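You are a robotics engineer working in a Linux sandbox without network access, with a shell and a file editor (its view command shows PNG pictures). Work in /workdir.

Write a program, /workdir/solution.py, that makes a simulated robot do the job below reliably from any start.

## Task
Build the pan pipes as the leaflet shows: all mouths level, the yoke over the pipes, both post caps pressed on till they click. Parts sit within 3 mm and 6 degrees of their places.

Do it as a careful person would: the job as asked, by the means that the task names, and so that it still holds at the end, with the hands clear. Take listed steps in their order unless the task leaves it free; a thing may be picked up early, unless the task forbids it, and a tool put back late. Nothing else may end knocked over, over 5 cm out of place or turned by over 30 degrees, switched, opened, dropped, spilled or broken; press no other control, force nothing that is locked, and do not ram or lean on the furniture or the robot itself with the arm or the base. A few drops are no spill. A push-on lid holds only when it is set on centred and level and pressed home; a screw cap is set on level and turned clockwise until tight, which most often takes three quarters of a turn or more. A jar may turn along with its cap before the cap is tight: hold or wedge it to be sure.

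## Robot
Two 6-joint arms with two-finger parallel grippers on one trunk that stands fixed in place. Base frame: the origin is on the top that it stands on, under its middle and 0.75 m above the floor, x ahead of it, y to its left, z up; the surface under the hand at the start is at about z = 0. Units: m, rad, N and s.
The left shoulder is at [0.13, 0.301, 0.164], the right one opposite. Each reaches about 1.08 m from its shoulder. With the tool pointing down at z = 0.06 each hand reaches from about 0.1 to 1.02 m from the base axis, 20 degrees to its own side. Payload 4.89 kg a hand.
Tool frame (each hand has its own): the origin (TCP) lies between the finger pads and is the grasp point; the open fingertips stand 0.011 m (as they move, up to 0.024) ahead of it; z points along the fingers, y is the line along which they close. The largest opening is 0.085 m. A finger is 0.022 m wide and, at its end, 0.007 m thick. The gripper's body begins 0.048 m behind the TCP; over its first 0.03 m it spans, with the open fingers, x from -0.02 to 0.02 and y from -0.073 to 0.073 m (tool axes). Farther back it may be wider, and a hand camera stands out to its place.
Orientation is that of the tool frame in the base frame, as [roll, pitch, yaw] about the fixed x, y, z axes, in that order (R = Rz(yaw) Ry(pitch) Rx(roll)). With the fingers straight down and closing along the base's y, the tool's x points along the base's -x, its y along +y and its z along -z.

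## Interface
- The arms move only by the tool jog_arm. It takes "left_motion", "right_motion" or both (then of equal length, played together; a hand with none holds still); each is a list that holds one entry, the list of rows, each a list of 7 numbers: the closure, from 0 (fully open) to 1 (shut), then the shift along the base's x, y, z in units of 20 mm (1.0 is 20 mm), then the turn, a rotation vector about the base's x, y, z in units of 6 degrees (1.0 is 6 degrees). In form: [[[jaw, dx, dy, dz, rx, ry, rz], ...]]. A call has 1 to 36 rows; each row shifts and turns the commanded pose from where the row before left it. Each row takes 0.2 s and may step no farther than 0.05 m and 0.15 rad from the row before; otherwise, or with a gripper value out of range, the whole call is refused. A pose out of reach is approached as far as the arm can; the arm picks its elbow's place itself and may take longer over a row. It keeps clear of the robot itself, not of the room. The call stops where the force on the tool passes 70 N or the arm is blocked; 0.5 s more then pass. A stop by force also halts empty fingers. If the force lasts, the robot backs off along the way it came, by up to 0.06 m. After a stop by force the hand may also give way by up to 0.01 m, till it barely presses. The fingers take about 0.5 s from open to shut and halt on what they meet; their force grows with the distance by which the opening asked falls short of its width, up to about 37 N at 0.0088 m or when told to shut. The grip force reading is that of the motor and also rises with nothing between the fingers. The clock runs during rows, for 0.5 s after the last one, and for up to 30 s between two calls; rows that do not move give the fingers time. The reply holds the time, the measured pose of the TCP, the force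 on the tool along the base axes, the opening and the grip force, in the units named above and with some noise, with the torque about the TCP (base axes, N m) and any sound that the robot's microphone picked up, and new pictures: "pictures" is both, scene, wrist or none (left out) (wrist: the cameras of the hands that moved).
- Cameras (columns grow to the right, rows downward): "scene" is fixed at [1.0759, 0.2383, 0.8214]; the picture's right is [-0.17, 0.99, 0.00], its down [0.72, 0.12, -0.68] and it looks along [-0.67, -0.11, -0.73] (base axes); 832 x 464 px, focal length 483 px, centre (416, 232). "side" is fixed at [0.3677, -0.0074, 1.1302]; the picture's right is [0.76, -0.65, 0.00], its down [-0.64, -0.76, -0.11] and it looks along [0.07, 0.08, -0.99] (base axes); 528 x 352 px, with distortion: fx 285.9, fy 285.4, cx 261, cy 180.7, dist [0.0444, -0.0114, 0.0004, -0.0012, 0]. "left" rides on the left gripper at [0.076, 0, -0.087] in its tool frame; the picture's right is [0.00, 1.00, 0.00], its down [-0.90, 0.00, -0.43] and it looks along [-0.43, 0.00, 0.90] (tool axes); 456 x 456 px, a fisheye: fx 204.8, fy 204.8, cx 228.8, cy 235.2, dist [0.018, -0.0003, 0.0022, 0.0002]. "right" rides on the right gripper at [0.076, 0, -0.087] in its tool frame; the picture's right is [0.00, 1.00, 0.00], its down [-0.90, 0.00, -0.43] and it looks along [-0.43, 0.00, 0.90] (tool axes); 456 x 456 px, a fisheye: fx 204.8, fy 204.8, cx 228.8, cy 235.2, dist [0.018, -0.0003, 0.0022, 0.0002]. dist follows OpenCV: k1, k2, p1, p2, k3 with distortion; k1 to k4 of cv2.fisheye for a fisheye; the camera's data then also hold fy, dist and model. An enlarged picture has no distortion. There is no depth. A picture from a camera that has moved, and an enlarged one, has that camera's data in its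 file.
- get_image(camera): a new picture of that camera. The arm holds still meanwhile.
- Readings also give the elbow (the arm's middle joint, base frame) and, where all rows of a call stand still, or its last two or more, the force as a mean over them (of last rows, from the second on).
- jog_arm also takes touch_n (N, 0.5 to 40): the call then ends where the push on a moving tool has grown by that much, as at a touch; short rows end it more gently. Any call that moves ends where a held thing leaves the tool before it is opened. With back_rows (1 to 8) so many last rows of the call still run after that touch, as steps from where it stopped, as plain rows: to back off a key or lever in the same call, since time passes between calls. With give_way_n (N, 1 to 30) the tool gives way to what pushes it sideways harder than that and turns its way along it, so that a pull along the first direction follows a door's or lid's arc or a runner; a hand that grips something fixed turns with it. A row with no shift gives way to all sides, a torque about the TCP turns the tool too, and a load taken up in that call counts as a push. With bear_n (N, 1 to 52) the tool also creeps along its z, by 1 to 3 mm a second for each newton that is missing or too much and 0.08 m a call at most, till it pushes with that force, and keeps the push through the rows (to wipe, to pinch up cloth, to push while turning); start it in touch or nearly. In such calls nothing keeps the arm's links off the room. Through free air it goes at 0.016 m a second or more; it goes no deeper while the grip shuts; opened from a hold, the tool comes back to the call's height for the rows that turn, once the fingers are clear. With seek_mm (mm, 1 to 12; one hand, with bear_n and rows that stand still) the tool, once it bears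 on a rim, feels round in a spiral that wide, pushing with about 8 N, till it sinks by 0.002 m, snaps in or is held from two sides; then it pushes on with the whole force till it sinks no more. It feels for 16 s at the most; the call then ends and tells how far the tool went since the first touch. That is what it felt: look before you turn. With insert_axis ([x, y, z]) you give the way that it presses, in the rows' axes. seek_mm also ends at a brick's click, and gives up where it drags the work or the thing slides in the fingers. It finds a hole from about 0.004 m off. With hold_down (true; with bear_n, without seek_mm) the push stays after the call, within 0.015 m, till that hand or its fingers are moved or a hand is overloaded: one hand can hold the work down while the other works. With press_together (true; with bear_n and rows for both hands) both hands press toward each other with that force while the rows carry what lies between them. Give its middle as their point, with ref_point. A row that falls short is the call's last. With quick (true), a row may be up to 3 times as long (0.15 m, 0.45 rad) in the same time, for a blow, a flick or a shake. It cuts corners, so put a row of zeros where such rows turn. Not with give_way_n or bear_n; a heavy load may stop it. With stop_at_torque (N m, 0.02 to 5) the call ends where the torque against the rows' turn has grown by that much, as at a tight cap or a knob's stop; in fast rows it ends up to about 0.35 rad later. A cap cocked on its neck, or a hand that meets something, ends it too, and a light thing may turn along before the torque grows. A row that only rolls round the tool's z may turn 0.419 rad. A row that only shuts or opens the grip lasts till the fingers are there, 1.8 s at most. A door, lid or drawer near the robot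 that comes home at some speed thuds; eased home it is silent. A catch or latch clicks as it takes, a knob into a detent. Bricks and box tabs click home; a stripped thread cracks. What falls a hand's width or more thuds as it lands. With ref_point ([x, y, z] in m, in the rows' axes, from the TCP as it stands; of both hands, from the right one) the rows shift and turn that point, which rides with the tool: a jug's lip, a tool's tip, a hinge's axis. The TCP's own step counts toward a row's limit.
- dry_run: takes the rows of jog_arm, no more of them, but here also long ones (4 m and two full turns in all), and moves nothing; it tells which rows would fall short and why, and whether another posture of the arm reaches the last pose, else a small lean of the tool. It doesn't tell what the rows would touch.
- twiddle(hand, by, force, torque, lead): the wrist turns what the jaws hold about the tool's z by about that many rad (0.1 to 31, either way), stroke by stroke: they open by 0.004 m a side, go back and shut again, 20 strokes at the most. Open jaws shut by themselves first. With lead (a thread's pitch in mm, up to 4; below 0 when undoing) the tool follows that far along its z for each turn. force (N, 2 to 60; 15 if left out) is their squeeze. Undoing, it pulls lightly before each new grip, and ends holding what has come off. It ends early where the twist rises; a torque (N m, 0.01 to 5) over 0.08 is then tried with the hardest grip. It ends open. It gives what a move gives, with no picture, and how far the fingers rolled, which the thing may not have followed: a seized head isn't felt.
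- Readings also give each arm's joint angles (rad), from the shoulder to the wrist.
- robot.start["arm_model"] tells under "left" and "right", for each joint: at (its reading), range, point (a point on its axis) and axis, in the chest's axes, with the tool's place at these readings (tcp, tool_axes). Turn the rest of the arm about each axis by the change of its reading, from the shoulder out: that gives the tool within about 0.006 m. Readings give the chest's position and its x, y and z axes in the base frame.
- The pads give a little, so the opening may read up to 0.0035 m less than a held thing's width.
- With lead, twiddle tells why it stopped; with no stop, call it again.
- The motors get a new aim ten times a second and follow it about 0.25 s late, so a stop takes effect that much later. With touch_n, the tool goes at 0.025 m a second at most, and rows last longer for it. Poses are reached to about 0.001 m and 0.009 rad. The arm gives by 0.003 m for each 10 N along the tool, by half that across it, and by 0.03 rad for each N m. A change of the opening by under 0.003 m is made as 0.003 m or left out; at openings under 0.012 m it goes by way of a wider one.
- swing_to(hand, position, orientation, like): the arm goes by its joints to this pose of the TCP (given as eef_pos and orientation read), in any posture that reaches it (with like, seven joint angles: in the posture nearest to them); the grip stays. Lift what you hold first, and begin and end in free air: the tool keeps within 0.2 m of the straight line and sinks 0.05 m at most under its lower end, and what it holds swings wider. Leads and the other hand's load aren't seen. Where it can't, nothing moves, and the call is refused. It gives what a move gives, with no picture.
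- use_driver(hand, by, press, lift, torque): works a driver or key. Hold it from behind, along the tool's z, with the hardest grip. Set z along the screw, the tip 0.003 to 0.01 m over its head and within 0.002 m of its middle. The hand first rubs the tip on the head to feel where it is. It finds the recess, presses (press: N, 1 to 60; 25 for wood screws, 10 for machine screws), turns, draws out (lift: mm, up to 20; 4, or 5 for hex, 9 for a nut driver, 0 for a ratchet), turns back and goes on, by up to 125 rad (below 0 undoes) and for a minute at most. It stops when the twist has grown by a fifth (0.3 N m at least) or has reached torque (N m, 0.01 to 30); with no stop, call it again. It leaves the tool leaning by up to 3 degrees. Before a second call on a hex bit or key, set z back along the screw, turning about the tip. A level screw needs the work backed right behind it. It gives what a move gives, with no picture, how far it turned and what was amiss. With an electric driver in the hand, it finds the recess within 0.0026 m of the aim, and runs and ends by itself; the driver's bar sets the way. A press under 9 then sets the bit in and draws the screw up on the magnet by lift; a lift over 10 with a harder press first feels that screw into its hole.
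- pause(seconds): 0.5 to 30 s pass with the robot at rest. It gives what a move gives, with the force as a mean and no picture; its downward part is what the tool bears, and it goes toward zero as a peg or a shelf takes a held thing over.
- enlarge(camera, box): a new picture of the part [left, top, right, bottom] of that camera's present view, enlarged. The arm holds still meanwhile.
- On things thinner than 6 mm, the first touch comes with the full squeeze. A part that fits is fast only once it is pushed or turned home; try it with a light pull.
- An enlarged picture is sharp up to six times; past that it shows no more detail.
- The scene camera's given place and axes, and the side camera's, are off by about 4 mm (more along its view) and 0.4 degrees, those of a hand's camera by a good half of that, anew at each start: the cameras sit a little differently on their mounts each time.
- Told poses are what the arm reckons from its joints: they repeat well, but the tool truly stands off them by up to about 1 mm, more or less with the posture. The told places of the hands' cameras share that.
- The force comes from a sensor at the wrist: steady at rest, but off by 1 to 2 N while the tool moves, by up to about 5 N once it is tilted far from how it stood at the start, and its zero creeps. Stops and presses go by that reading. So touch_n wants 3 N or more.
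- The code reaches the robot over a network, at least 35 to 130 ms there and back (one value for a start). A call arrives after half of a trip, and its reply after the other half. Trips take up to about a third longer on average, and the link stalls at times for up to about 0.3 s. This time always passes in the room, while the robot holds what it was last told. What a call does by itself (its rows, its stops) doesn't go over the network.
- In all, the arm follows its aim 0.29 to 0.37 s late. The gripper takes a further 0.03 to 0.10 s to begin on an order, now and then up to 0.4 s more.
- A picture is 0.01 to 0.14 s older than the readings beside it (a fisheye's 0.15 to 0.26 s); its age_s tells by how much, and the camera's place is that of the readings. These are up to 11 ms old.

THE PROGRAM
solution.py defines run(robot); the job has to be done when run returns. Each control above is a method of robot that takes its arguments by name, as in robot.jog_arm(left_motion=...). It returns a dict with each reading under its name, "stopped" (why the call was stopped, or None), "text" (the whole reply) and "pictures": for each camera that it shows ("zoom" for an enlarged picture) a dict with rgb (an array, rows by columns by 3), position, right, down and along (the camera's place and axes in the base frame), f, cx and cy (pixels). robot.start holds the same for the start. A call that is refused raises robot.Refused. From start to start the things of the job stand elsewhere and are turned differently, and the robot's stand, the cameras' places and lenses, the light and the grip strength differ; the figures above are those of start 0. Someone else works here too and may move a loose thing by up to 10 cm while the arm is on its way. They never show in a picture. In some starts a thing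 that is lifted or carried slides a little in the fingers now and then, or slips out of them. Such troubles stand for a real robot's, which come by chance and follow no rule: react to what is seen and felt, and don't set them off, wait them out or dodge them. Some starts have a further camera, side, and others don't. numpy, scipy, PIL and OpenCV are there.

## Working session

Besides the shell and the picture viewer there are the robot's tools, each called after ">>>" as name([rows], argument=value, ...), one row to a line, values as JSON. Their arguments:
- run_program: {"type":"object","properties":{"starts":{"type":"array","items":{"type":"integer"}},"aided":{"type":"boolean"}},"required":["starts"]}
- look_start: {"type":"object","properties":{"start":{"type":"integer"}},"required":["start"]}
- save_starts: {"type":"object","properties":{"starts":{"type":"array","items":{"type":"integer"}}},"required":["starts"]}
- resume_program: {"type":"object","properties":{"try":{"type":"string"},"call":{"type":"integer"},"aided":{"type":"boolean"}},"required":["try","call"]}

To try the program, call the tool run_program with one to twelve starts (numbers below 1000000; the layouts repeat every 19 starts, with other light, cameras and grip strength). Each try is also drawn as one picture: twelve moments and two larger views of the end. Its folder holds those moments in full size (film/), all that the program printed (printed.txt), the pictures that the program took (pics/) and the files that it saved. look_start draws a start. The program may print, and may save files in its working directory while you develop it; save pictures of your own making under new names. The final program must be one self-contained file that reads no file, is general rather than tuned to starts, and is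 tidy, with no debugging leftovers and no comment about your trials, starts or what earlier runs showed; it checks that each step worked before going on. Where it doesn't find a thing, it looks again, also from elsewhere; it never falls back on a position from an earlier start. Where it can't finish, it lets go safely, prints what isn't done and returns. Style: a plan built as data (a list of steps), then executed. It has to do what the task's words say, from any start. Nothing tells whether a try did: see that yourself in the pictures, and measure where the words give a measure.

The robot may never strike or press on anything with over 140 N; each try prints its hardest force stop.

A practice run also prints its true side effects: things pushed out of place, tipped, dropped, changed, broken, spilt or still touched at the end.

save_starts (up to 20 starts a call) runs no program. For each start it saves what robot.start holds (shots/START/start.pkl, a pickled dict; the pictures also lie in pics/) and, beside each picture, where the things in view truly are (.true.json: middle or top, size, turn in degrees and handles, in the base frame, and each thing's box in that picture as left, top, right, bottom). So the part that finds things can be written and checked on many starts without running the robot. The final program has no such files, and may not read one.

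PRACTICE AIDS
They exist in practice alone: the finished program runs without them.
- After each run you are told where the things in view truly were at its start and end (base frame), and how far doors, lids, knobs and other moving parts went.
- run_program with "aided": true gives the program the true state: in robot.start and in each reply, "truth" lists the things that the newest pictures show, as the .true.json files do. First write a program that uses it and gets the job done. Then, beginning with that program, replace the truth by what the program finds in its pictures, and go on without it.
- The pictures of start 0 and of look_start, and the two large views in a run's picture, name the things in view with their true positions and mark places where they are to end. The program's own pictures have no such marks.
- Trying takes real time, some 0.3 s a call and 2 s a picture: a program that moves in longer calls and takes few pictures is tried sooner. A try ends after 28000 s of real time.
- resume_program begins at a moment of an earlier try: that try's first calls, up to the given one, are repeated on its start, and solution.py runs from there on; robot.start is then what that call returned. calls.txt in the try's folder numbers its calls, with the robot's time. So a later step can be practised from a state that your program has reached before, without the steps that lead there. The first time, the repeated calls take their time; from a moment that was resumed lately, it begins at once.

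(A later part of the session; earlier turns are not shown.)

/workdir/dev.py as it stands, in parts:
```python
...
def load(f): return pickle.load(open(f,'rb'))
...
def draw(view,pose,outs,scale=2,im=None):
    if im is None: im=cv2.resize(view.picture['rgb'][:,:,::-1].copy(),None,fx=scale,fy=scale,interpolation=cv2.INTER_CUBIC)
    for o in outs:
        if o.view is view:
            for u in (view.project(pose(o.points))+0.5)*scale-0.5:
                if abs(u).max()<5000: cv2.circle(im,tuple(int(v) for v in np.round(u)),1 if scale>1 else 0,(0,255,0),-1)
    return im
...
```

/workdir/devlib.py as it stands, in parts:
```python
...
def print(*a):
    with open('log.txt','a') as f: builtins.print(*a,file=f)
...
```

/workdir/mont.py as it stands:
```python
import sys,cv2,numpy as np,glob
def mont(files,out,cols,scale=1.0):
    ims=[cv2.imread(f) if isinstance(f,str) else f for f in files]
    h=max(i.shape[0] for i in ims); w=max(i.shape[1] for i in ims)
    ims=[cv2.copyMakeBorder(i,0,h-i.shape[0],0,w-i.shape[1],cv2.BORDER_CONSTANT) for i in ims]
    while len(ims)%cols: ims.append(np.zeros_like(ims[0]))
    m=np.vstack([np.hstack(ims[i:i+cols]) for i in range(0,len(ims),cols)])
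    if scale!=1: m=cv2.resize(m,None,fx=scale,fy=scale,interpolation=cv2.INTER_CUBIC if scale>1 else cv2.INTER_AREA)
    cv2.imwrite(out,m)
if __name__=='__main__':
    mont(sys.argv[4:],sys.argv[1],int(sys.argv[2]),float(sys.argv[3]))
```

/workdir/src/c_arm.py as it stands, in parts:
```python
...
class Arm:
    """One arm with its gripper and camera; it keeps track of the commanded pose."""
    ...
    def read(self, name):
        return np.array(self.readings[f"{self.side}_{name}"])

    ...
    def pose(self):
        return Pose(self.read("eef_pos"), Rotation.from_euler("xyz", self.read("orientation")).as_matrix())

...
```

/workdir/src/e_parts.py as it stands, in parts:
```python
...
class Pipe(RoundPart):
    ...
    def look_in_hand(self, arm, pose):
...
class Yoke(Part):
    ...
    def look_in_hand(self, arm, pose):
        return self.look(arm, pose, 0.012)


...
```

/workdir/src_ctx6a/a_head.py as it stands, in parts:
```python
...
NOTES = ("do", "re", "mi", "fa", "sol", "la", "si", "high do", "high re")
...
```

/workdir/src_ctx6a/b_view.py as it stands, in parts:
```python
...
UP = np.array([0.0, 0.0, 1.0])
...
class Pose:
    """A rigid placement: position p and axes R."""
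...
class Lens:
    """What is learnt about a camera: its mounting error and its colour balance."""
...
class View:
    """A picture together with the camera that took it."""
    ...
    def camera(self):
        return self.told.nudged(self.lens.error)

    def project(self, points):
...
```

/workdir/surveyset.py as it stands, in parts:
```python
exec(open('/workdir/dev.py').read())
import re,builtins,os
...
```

```bash
cd /workdir && for s in 76 78; do echo "== $s"; grep -E "^(calib|board|frame| held|STEP| after)" runs/034_start$s/log.txt | head -42 | cut -c1-140 | grep -v STEP; done; for d in runs/033_* runs/034_*; do echo "$d $(grep ^calib $d/log.txt | cut -c1-50) second-held: $(grep '^ held' $d/log.txt | awk 'NR%2==0 && NR<=18' | sed 's/[][]/ /g' | awk '{y+=$4;z+=$5;r+=$6;n++}END{printf "%.1f %.1f %.0f",y/n,z/n,r/n}')"; done
```

```text
== 76
calib 9 [-0.6 -1.1 -4.7  1.1  0.1  2.5] [0.  0.1 0.3 0.1 0.1 0.1 0.1 0.  0.1 0.1 0.2 0.1 0.1 0.  0.  0.1 0.1 0.1] [404.5 269.9 182.9]
board [324.   59.9   0. ] -89.95896719461747
frame [359.2  59.8   0. ] -90.11121973521395 0.87
 held 1 [-0.1  1.6 -1.2] [-4.4  2.3  0. ] [-0.5  0.8 -1.2] 0.9 0.0155 0 0
 held 2 [-0.2 -1.5  1.1] [ 4.2  0.  -0. ] [-0.3 -0.8  1.1] 0.96 0.0155 0 0
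 after [359.  141.9  22.9] -0.2 None [ 0.2 -0.1  2.1]
 held 3 [-0.6  1.2 -0.6] [-0.1 -1.4 -0. ] [-0.4  1.2 -0.6] 0.83 0.0155 0 0
 held 4 [ 0.2 -0.8  0.7] [ 3.3 -0.3 -0. ] [ 0.3 -0.3  0.7] 0.92 0.0155 0 0
 after [360.  122.3  40.6] -0.4 None [-0.5  0.3  4.8]
 held 5 [-0.1 -0.8  0.1] [-0.3  0.4  0. ] [-0.2 -0.8  0.1] 0.8 0.0155 0 0
 held 6 [-0.1 -1.3  2.4] [ 8.7 -0.2 -0. ] [-0.1 -0.1  2.4] 0.88 0.0155 0 0
 after [360.1 100.2  59.4] 2.4 None [-0.4  0.   5. ]
 after [360.  100.2  59.4] 2.4 None [ 0.  -0.3  2.7]
 held 7 [-0.5 -0.9  0.5] [ 5.6  3.8 -0. ] [-1.  -0.2  0.5] 0.83 0.0155 0 0
 held 8 [-0.1 -1.3  2.3] [ 8.9  0.4 -0. ] [-0.2 -0.1  2.3] 0.87 0.0155 0 0
 after [359.5  80.   67.2] 3.0 None [-0.1 -2.2  2.2]
 after [359.7  80.2  67.2] 3.0 None [-0.7 -0.1  5.4]
 held 9 [-0.4  0.2  0.9] [-8.9  3.7 -0. ] [-0.9 -0.9  0.9] 0.8 0.0155 0 0
 held 10 [ 0.3 -2.5  3. ] [21.   1.6 -0. ] [0.1 0.  3. ] 0.94 0.0155 0 0
 after [359.9  59.2  80.8] 3.2 None [ 0.1 -0.8  2.9]
 after [359.8  59.3  80.7] 3.1 None [-0.4 -0.3  5.5]
 held 11 [ 0.1 -0.5  0.3] [-1.8  2.5 -0. ] [-0.1 -0.7  0.3] 0.81 0.0155 0 0
 held 12 [ 0.2 -1.7  3.5] [19.   2.3 -0. ] [-0.1  0.3  3.5] 0.91 0.0153 0 0
 after [359.   39.5 107.3] 17.8 None [-0.1 -2.1  1. ]
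 held 13 [-0.2 -0.7  0.5] [-9.4  0.9  0. ] [-0.3 -1.7  0.5] 0.9 0.0153 0 0
 after [359.6  39.3 110.2] 20.7 None [-0.2 -2.7  3. ]
 held 14 [ 0.1 -0.1  0.5] [ 0.9 -1.   0. ] [ 0.2 -0.   0.5] 0.91 0.0153 0 0
 after [359.3  40.4 110.3] 20.7 None [-0.1 -1.5  3.4]
frame [359.2  60.4   0. ] -90.06949834088503 0.85
 held 15 [ 0.1  1.  -1.2] [-22.1   1.4   0. ] [-0.  -1.4 -1.2] 0.77 0.0153 0 0
 held 16 [ 0.1  0.  -0.1] [ 0.2 -2.1  0. ] [ 0.3  0.1 -0.1] 0.92 0.0153 0 0
 after [359.5  39.5 109.9] 20.3 None [ 0.  -2.6  3.3]
 held 17 [ 0.1 -0.4  0.2] [-0.4  0.1  0. ] [ 0.1 -0.4  0.2] 0.88 0.0153 0 0
 after [359.8  38.  108.7] 19.1 None [-0.4 -2.1  1.3]
== 78
calib 9 [-0.6  1.4 -1.6 -1.6 -6.8  3.8] [0.  0.2 0.  0.1 0.5 0.2 0.2 0.1 0.1 0.1 0.3 0.1 0.  0.1 0.2 0.  0.1 0.1] [405.5 469.9 182.9]
board [325.7 260.1   0. ] -90.14009566054663
frame [360.1 259.6   0. ] -90.055319697414 0.85
 held 1 [-0.1  1.3 -1.3] [-6.3  2.4 -0. ] [-0.5  0.2 -1.3] 0.9 0.0156 0 0
 held 2 [ 0.3 -1.5  1.6] [ 4.9 -0.9 -0. ] [ 0.5 -0.6  1.6] 0.94 0.0156 0 0
 after [360.4 341.5  23.4] 0.3 None [ 0.2 -0.1  3.6]
 held 3 [-0.3  0.2 -0.1] [-2.5  1.9  0. ] [-0.6 -0.1 -0.1] 0.83 0.0156 0 0
 held 4 [ 0.  -0.7  0.6] [ 3.7  0.4 -0. ] [-0.1 -0.1  0.6] 0.97 0.0156 0 0
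 after [361.  321.3  41. ] 0.0 None [-0.6 -0.2  6.1]
 held 5 [ 0.1  0.2 -0.5] [-1.7  3.2 -0. ] [-0.4 -0.1 -0.5] 0.78 0.0156 0 0
 held 6 [-0.1 -2.2  3.8] [12.5 -1.2  0. ] [ 0.1 -0.5  3.8] 0.91 0.0151 0 0
 after [360.7 300.4  60.3] 3.4 None [ 1.1 -0.9  2.8]
 after [360.5 300.5  60.3] 3.4 None [0.4 0.1 3.4]
 held 7 [ 0.2 -0.7  0.9] [-2.7  0.9  0. ] [ 0.1 -1.1  0.9] 0.82 0.0156 0 0
 held 8 [ 0.3 -1.7  2.3] [12.2  2.4  0. ] [-0.1 -0.1  2.3] 0.94 0.0156 0 0
 after [360.1 280.4  68.4] 4.2 None [-0.1  0.2  0.6]
 after [360.7 280.3  66.7] 2.5 None [ 0.2 -0.3  3.6]
 held 9 [-0.8 -0.7  0.6] [-1.7 -0.3 -0. ] [-0.8 -0.9  0.6] 0.78 0.0156 0 0
 held 10 [ 0.1 -2.   2.7] [15.1  3.2  0. ] [-0.3 -0.2  2.7] 0.92 0.0156 0 0
 after [360.2 259.7  81.2] 3.5 None [ 0.1 -0.3  0.9]
 after [360.4 259.5  80.8] 3.1 None [ 0.3 -0.2  3.5]
 held 11 [-0.2 -1.5  1.1] [-3.9  0.9  0. ] [-0.3 -1.9  1.1] 0.82 0.0156 0 0
 held 12 [ 0.3 -1.9  2.2] [15.3  1.6 -0. ] [ 0.2 -0.3  2.2] 0.94 0.0156 0 0
 after [359.6 238.8  92.2] 2.7 None [ 0.7 -0.3  1.4]
 after [359.6 238.9  92.2] 2.7 None [ 0.5 -1.5  5.9]
 held 13 [-0.3 -1.3  1.3] [ 4.  -0.3  0. ] [-0.3 -0.9  1.3] 0.78 0.0151 0 0
 held 14 [ 0.1 -1.7  2.4] [12.7  1.7  0. ] [-0.  -0.5  2.4] 0.9 0.0151 0 0
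 after [360.2 218.3 118.8] 18.6 None [-0.1  0.4  0.4]
 held 15 [-0.1 -0.2  0.4] [-4.7  2.4  0. ] [-0.3 -0.6  0.4] 0.87 0.0151 0 0
 after [360.  219.5 113.4] 13.2 None [-0.4  0.1  0.9]
 after [360.1 219.7 104.4] 4.2 None [-0.1 -0.3  6.2]
 after [360.1 219.6 104.4] 4.2 None [0.1 0.  3.5]
runs/033_start60 calib 9 [-2.  -0.9 -4.4  0.8 -0.   0.6] [0.  0.1 0 second-held: -0.2 0.2 4
runs/033_start61 calib 9 [ 0.5  3.2 -1.6 -3.6  4.3 -1. ] [0.  0.  0 second-held: -0.5 0.7 5
runs/033_start62 calib 9 [-1.6  1.3 -0.4  0.5 -0.2 -1.4] [0.  0.  0 second-held: -0.8 1.0 8
runs/033_start63 calib 9 [-1.  -0.3 -1.8  0.9  2.1 -3.2] [0.  0.1 0 second-held: -0.3 0.3 3
runs/033_start64 calib 9 [1.5 0.7 1.  4.4 1.2 1. ] [0.2 0.  0.1 0.  second-held: -0.7 0.6 4
runs/033_start65 calib 9 [ 0.5  1.3  1.7 -0.3  1.2 -0.9] [0.1 0.  0 second-held: -0.7 0.9 7
runs/033_start66 calib 9 [-0.2  0.4  2.4 -3.1  4.   2.1] [0.  0.1 0 second-held: -0.7 0.7 6
runs/033_start67 calib 9 [-2.   1.1 -0.3 -1.1  0.4  3.6] [0.  0.1 0 second-held: -1.3 1.2 8
runs/033_start68 calib 9 [-1.4 -1.6  2.7 -3.1  2.9  1.5] [0.2 0.1 0 second-held: -0.1 0.2 2
runs/033_start69 calib 9 [-1.3 -1.7  5.9 -0.5 -1.  -1.1] [0.1 0.1 0 second-held: -0.3 0.2 3
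runs/034_start70 calib 9 [2.  2.1 1.3 2.  0.3 0.7] [0.  0.1 0.  0.1 second-held: -0.1 0.1 1
runs/034_start71 calib 9 [ 1.  -1.4  0.5  0.2  3.7  0.2] [0.2 0.2 0 second-held: -0.4 0.4 4
runs/034_start72 calib 9 [-1.7 -2.2 -1.  -2.1 -1.5  4.8] [0.  0.3 0 second-held: -0.3 0.4 3
runs/034_start73 calib 9 [-1.2 -1.  -4.7 -0.7  2.9  3.5] [0.  0.1 0 second-held: -0.3 0.2 3
runs/034_start74 calib 9 [ 1.   0.2 -0.   1.5 -3.4  0.6] [0.1 0.4 0 second-held: -0.3 0.4 3
runs/034_start75 calib 9 [ 0.3  1.6 -4.5 -0.1 -2.3  0.2] [0.  0.1 0 second-held: -0.9 1.1 7
runs/034_start76 calib 9 [-0.6 -1.1 -4.7  1.1  0.1  2.5] [0.  0.1 0 second-held: -1.0 1.5 7
runs/034_start77 calib 9 [ 1.1  2.8 -2.6  6.   5.7  0.1] [0.2 0.3 0 second-held: -0.2 0.2 5
runs/034_start78 calib 9 [-0.6  1.4 -1.6 -1.6 -6.8  3.8] [0.  0.2 0 second-held: -1.6 2.0 8
runs/034_start88 calib 9 [-3.1 -1.5 -0.3  0.4  1.4  4. ] [0.1 0.1 0 second-held: -0.6 0.4 5
```

```bash
cd /workdir && cat > /tmp/x.py <<'EOF'
exec(open('/workdir/dev.py').read())
top=[];bot=[]
for d,n in (('034_start76',2),('034_start76',12),('034_start78',19),('034_start70',12)):
    pics,p,R,err,gain,name=load(f'runs/{d}/held{n}.pkl'); L=Lens(); L.error=err; L.gain=gain; pose=Pose(p,R)
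    views=[View(x,L) for x in pics.values()]
    class A:
        it=iter(views); pose=Pose((0,0,0),views[0].told.R@Arm.MOUNT.R.T)
        def zoom(s,*a,**k): return next(s.it)
    part=Pipe(NOTES.index(name[:-5])); outs=part.look_in_hand(A(),pose)(pose)
    for v,l in zip(views,(top,bot)):
        im=draw(v,pose,outs,2); c=(v.project(pose.p if l is top else pose(part.foot+UP*.01))*2).astype(int); r=220
        l.append(cv2.copyMakeBorder(im,r,r,r,r,0)[c[1]:c[1]+2*r,c[0]:c[0]+2*r])
        print(d,n,v.focal,np.linalg.norm(pose.p-v.camera.p))
cv2.imwrite('/tmp/a.png',np.vstack([np.hstack(top),np.hstack(bot)]))
EOF
python3 /tmp/x.py
```

```text
034_start76 2 [1293.6 1293.6] 0.11144904791088547
034_start76 2 [1439.6 1439.6] 0.11144903787265918
034_start76 12 [1239.5 1239.5] 0.10577535753224561
034_start76 12 [1091.4 1091.4] 0.10584603457719259
034_start78 19 [1205.2 1205.2] 0.1019628591359558
034_start78 19 [926.2 926.2] 0.10196294175536859
034_start70 12 [1184. 1184.] 0.10423696767946727
034_start70 12 [1063.2 1063.2] 0.10423696767946727
```

View /tmp/a.png

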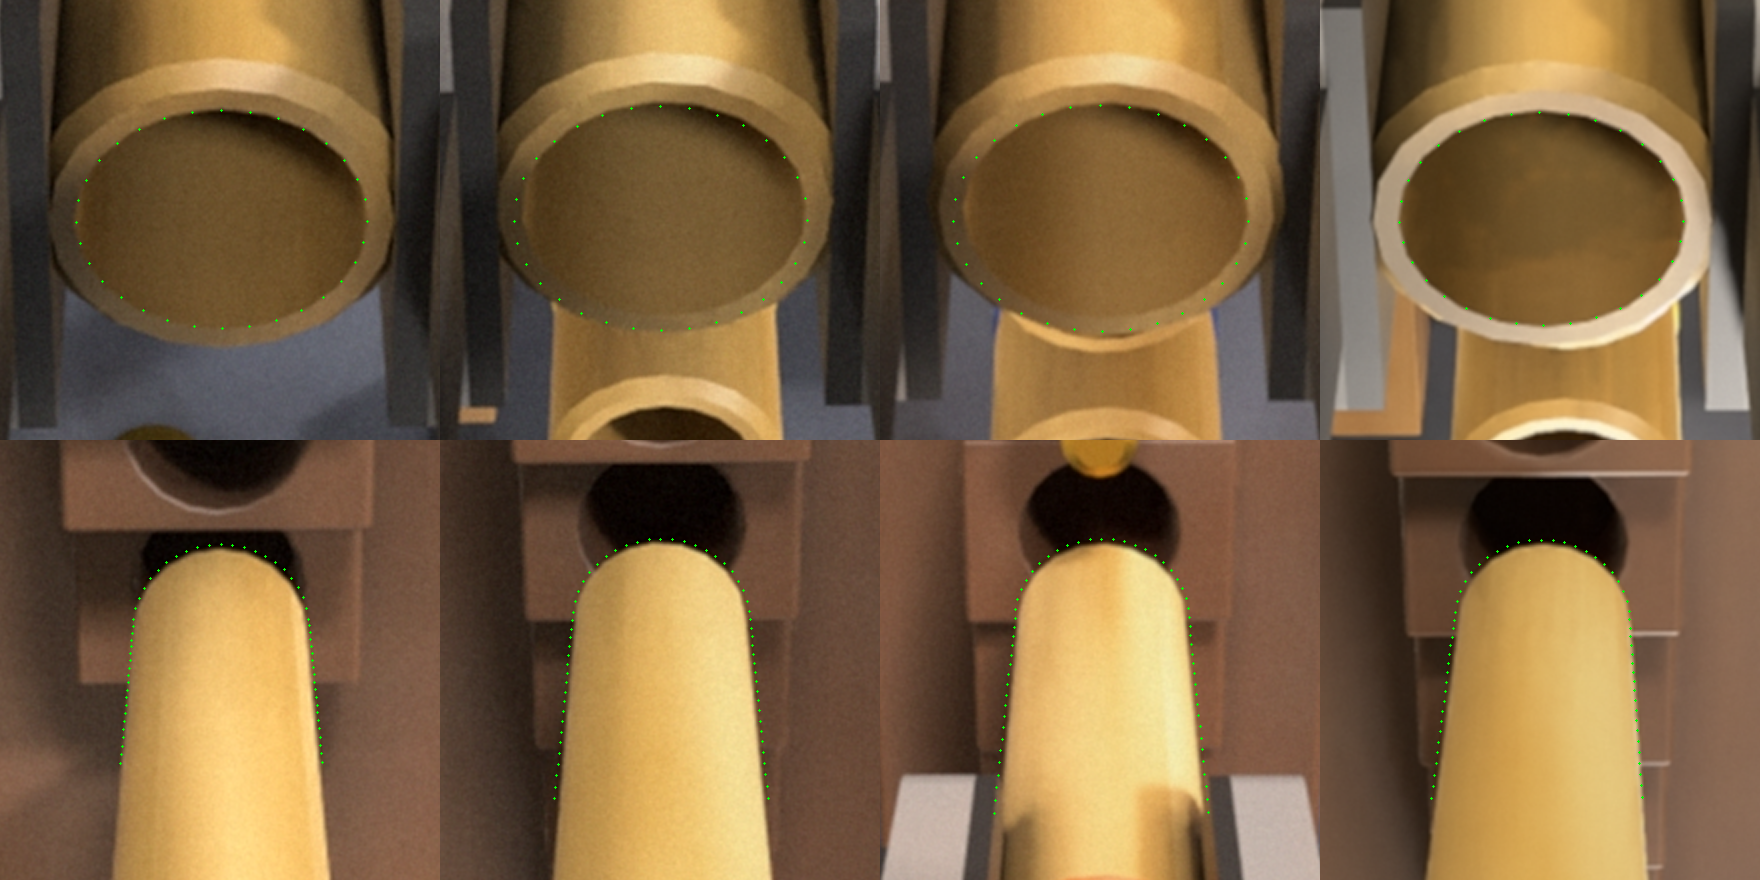

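```bash
cd /workdir && cp -r src src_ctx7 && wc -l src/*.py && cat src/a_head.py src/b_view.py
```

```text
   49 src/a_head.py
  258 src/b_view.py
  203 src/c_arm.py
  246 src/d_find.py
  358 src/e_parts.py
  639 src/f_job.py
   41 src/g_run.py
 1794 total
"""Builds the pan pipes: nine pipes from the longest to the shortest, the yoke, the two post caps.

The hand cameras find the parts and are calibrated on the spot. Each part is measured again where
it lies and once more in the fingers, by fitting its outline to the picture's edges.
"""
import collections
import functools
import itertools

import cv2
import numpy as np
from scipy import ndimage
from scipy.optimize import least_squares, linear_sum_assignment
from scipy.spatial import cKDTree
from scipy.spatial.transform import Rotation

# ---------------------------------------------------------------- the kit (m)

BOARD_HALF = np.array([0.40, 0.17])
BOARD_TOP, BORDER = 0.009, 0.006
HOLDER_HALF, HOLDER_TOP = 0.016, 0.031

NOTES = ("do", "re", "mi", "fa", "sol", "la", "si", "high do", "high re")
LENGTHS = 0.16388 * 2 ** (-np.array([0, 2, 4, 5, 7, 9, 11, 12, 14]) / 12) + 0.010
PIPE_RADIUS, BORE_RADIUS = 0.008, 0.0059

# The frame's origin lies under its middle on the table; its x runs from the lowest socket to the highest.
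FRAME_HALF, FRAME_PLATE = np.array([0.125, 0.04]), 0.022
PITCH, STEP_HALF = 0.0205, 0.014
SOCKET_X = PITCH * np.arange(-4, 5)
SOCKET_RADIUS, SOCKET_DEPTH = 0.0082, 0.018
MOUTH_LEVEL = 0.197
RIMS = np.c_[SOCKET_X, np.zeros(9), MOUTH_LEVEL - LENGTHS + SOCKET_DEPTH]
POST_X, POST_RADIUS, SHOULDER = 0.106, 0.007, 0.155
PIN_RADIUS, PIN_TOP = 0.0029, 0.172

# A part's origin is the middle of its top; its z points up.
YOKE_HALF, YOKE_THICK, YOKE_REST = np.array([0.118, 0.016]), 0.008, 0.029
YOKE_CORNERS = np.array(list(itertools.product(*zip(-YOKE_HALF, YOKE_HALF), (-YOKE_THICK, 0))))
YOKE_HOLE, PIN_HOLE = 0.0093, 0.0037
CAP_RADIUS, CAP_HEIGHT = 0.008, 0.015

# ---------------------------------------------------------------- the hand (m, tool axes)

OPENING, FINGERTIP, WRIST_RADIUS = 0.085, 0.024, 0.07
CAMERA_PLACE = np.array([0.0754, 0.0, -0.087])
CAMERA_PITCH = 0.445


# ---------------------------------------------------------------- geometry

UP = np.array([0.0, 0.0, 1.0])


def turn(vector):
    return Rotation.from_rotvec(vector).as_matrix()


def turn_of(matrix):
    return Rotation.from_matrix(matrix).as_rotvec()


def unit(v):
    return v / np.linalg.norm(v, axis=-1, keepdims=True)


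def wrap(angle):
    return (angle + np.pi) % (2 * np.pi) - np.pi


def ring(radius, centre=(0, 0, 0), n=32):
    a = np.arange(n) * 2 * np.pi / n
    return np.c_[radius * np.cos(a), radius * np.sin(a), np.zeros(n)] + centre


def lathe(profile, centre=(0, 0, 0), n=48):
    """Points on a body of revolution; the profile lists (radius, height)."""
    return np.vstack([ring(r, UP * z + centre, n) for r, z in profile])


def polygon(corners, spacing):
    """Points all round a closed line through the corners."""
    return np.vstack([np.linspace(a, b, 1 + int(np.linalg.norm(b - a) / spacing), endpoint=False)
                      for a, b in zip(corners, np.roll(corners, -1, 0))])


def rectangle(half, height, spacing):
    return polygon(np.array([(*half * s, height) for s in ((1, 1), (-1, 1), (-1, -1), (1, -1))]), spacing)


def at_height(eye, points, height):
    """Where the rays from the eye through the points pass the height."""
    return eye + (points - eye) * (height - eye[2]) / (points - eye)[..., 2:]


class Pose:
    """A rigid placement: position p and axes R."""

    def __init__(self, p=(0, 0, 0), R=np.eye(3)):
        self.p, self.R = np.array(p, float), np.array(R, float)

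    @staticmethod
    def flat(p, yaw=0.0):
        return Pose(p, turn(UP * yaw))

    def __call__(self, points):
        return np.asarray(points, float) @ self.R.T + self.p

    def __mul__(self, other):
        return Pose(self(other.p), self.R @ other.R)

    def inverse(self):
        return Pose(-self.R.T @ self.p, self.R.T)

    def shifted(self, d):
        return Pose(self.p + d, self.R)

    def nudged(self, x):
        """Shifted by x[:3] along and turned by x[3:] about its own axes."""
        return self * Pose(x[:3], turn(x[3:]))

    @property
    def yaw(self):
        return np.arctan2(self.R[1, 0], self.R[0, 0])

    @property
    def lean(self):
        return np.arccos(np.clip(self.R[2, 2], -1, 1))


def leaning(yaw, lean):
    """Axes whose z leans toward the yaw; their y stays level."""
    return turn(UP * yaw) @ turn([0, lean, 0])


def posed(middle, axes, height):
    """The pose of a part of that height, given its middle."""
    return Pose(middle + axes[:, 2] * height / 2, axes)


# ---------------------------------------------------------------- pictures

class Lens:
    """What is learnt about a camera: its mounting error and its colour balance."""

    def __init__(self):
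        self.error = np.zeros(6)
        self.gain = np.ones(3)
        self.calibrated = False


class View:
    """A picture together with the camera that took it."""

    def __init__(self, picture, lens):
        self.picture, self.lens = picture, lens
        axes = np.array([picture["right"], picture["down"], picture["along"]]).T
        self.told = Pose(picture["position"], Rotation.from_matrix(axes).as_matrix())
        self.focal = np.array([picture["f"], picture.get("fy", picture["f"])])
        self.centre = np.array([picture["cx"], picture["cy"]]) - 0.5
        self.size = np.array(picture["rgb"].shape[1::-1])
        self.layers = {}

    @property
    def camera(self):
        return self.told.nudged(self.lens.error)

    def project(self, points):
        q = self.camera.inverse()(points)
        model, k = self.picture.get("model"), self.picture.get("dist")
        if model == "fisheye":
            r = np.maximum(np.hypot(q[..., 0], q[..., 1]), 1e-9)
            t = np.arctan2(r, q[..., 2])
            u = q[..., :2] * (t * np.polyval([*k[::-1], 1], t * t) / r)[..., None]
        else:
            u = q[..., :2] / np.maximum(q[..., 2:], 1e-3)
            if model == "radial":
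                u = u * np.polyval([k[4], k[1], k[0], 1], np.minimum((u * u).sum(-1), 2))[..., None]
        return u * self.focal + self.centre

    def shows(self, pixels, margin=2):
        inside = ((pixels >= margin) & (pixels < self.size - 1 - margin)).all(-1)
        if self.picture.get("model") == "fisheye":
            inside &= np.linalg.norm(pixels - self.centre, axis=-1) < 0.5 * self.size[0]
        return inside

    def clear(self, pixels):
        """Which pixels show the room, and not the camera's own open hand."""
        aside, down = np.moveaxis((pixels - self.centre) / self.focal, -1, 0)
        hand = (down > 0.29) | ((down > 0.09) & (abs(abs(aside) - 0.41) < 0.14))
        return self.shows(pixels, 4) & ~(hand & (self.picture.get("model") == "fisheye"))

    def layer(self, name):
        """One colour measure of the picture, in which the mat and the table are low."""
        if name not in self.layers:
            rgb = cv2.GaussianBlur(self.picture["rgb"].astype(np.float32), (0, 0), 0.7)
            r, g, b = (rgb * self.lens.gain.astype(np.float32)).transpose(2, 0, 1) / 255
            self.layers[name] = {
                "light": lambda: (r + g + b) / 3,
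                "warm": lambda: (r - b) / (r + b + 0.15),
                "red": lambda: (r - g) / (r + g + 0.15),
                "gold": lambda: (g - b) / (g + b + 0.15),
                "brass": lambda: np.clip(np.maximum((g - b) / (g + b + 0.05), rgb[..., 0] / 100 - 2.15), 0, 0.3),
            }[name]()
        return self.layers[name]

    def sample(self, name, pixels):
        return ndimage.map_coordinates(self.layer(name), [pixels[..., 1], pixels[..., 0]],
                                       order=1, mode="nearest")


# ---------------------------------------------------------------- fitting outlines to edges

class Outline:
    """Points of a part's model at which a colour measure falls along the given picture normals.

    Where the layer names several measures, they may change either way.
    """

    def __init__(self, view, layer, points, normals):
        self.view, self.layer, self.points, self.normals = view, layer, points, normals

    def only(self, keep):
        return Outline(self.view, self.layer, self.points[keep], self.normals[keep])


def loop(view, pose, layer, points, hole=False):
    """A closed convex edge round something bright in the layer, or round a hole in it."""
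    u = view.project(pose(points))
    along = unit(unit(np.roll(u, -1, 0) - u) + unit(u - np.roll(u, 1, 0)))
    normals = np.c_[along[:, 1], -along[:, 0]]
    outward = np.sign((normals * (u - u.mean(0))).sum())
    return Outline(view, layer, points, normals * (-outward if hole else outward))


def silhouette(view, pose, layer, points, spacing=0.002):
    """The contour that the view has of the convex body round the points."""
    hull = points[cv2.convexHull(view.project(pose(points)).astype(np.float32), returnPoints=False)[:, 0]]
    return loop(view, pose, layer, polygon(hull, spacing))


def in_clear(outline, pose):
    """The part of the outline that the camera's own hand doesn't hide."""
    return outline.only(outline.view.clear(outline.view.project(pose(outline.points))))


def in_sight(eye, points, obstacles):
    """Which of the points the obstacles, a tree of points, don't hide from the eye."""
    rays = points[:, None] + np.arange(0.006, 0.25, 0.004)[:, None] * unit(eye - points)[:, None]
    return np.isinf(obstacles.query(rays, distance_upper_bound=0.004)[0]).all(1)


def find_edges(outline, pose, reach, least):
    """The steepest fall within reach (m) of each point; returns the points kept and their pixels."""
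    view, world = outline.view, pose(outline.points)
    u = view.project(world)
    per_metre = np.linalg.norm(view.project(world + view.camera.R[:, 0] * 1e-4) - u, axis=1) / 1e-4
    span = np.maximum(reach * per_metre, 2.0)
    steps = np.linspace(-1, 1, 41)
    lines = u[:, None] + (span[:, None] * steps)[..., None] * outline.normals[:, None]
    offset = outline.normals[:, None] * 0.75
    falls = [view.sample(name, lines - offset) - view.sample(name, lines + offset) for name in outline.layer.split()]
    fall = falls[0] if len(falls) == 1 else np.linalg.norm(falls, axis=0)
    best = np.clip((fall * (1 - 0.4 * steps ** 2)).argmax(1), 1, len(steps) - 2)
    rows = np.arange(len(u))
    for _ in range(4):
        best = np.clip(best + np.sign(fall[rows, best + 1] - fall[rows, best - 1]).astype(int)
                       * (np.maximum(fall[rows, best + 1], fall[rows, best - 1]) > fall[rows, best]),
                       1, len(steps) - 2)
    a, b, c = (fall[rows, best + k] for k in (-1, 0, 1))
    shown = view.shows(u, 4)
    keep = shown & (b >= np.maximum(a, c)) & (b > least)
    where = steps[best] + (steps[1] - steps[0]) * 0.5 * (a - c) / np.minimum(a - 2 * b + c, -1e-9)
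    pixels = u + (where * span)[:, None] * outline.normals
    return outline.only(keep), pixels[keep], per_metre[keep], shown.sum()


def fit_pose(pose, outlines, doubt, reaches=(0.003, 0.002, 0.001, 0.0007), least=0.012, snug=0.0004):
    """Moves the pose till outlines(pose) lie on the pictures' edges.

    doubt holds the expected error along and about the pose's own axes; 0 fixes that motion.
    Returns the pose and the share of outline points that have an edge within snug (m).
    """
    doubt = np.array(doubt, float)
    free, x, share = doubt > 0, np.zeros(6), 0.0
    for reach in reaches:
        now = pose.nudged(x)
        found = [find_edges(o, now, reach, least) for o in outlines(now) if len(o.points)]
        if sum(len(pixels) for _, pixels, _, _ in found) < 8:
            return now, 0.0

        def misses(x):
            placed = pose.nudged(x)
            return np.concatenate([((o.view.project(placed(o.points)) - pixels) * o.normals).sum(1) / scale
                                   for o, pixels, scale, _ in found])

        for _ in range(5):
            miss = misses(x)
            slope = np.array([(misses(x + 1e-6 * e) - miss) / 1e-6 for e in np.eye(6)[free]]).T
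            weight = 1 / (0.0003 ** 2 * (1 + (miss / (0.25 * reach)) ** 2))
            prior = 1 / doubt[free] ** 2
            x[free] -= np.linalg.solve(slope.T * weight @ slope + np.diag(prior),
                                       slope.T @ (weight * miss) + prior * x[free])
        share = (abs(misses(x)) < snug).sum() / max(1, sum(shown for *_, shown in found))
    return pose.nudged(x), share
```

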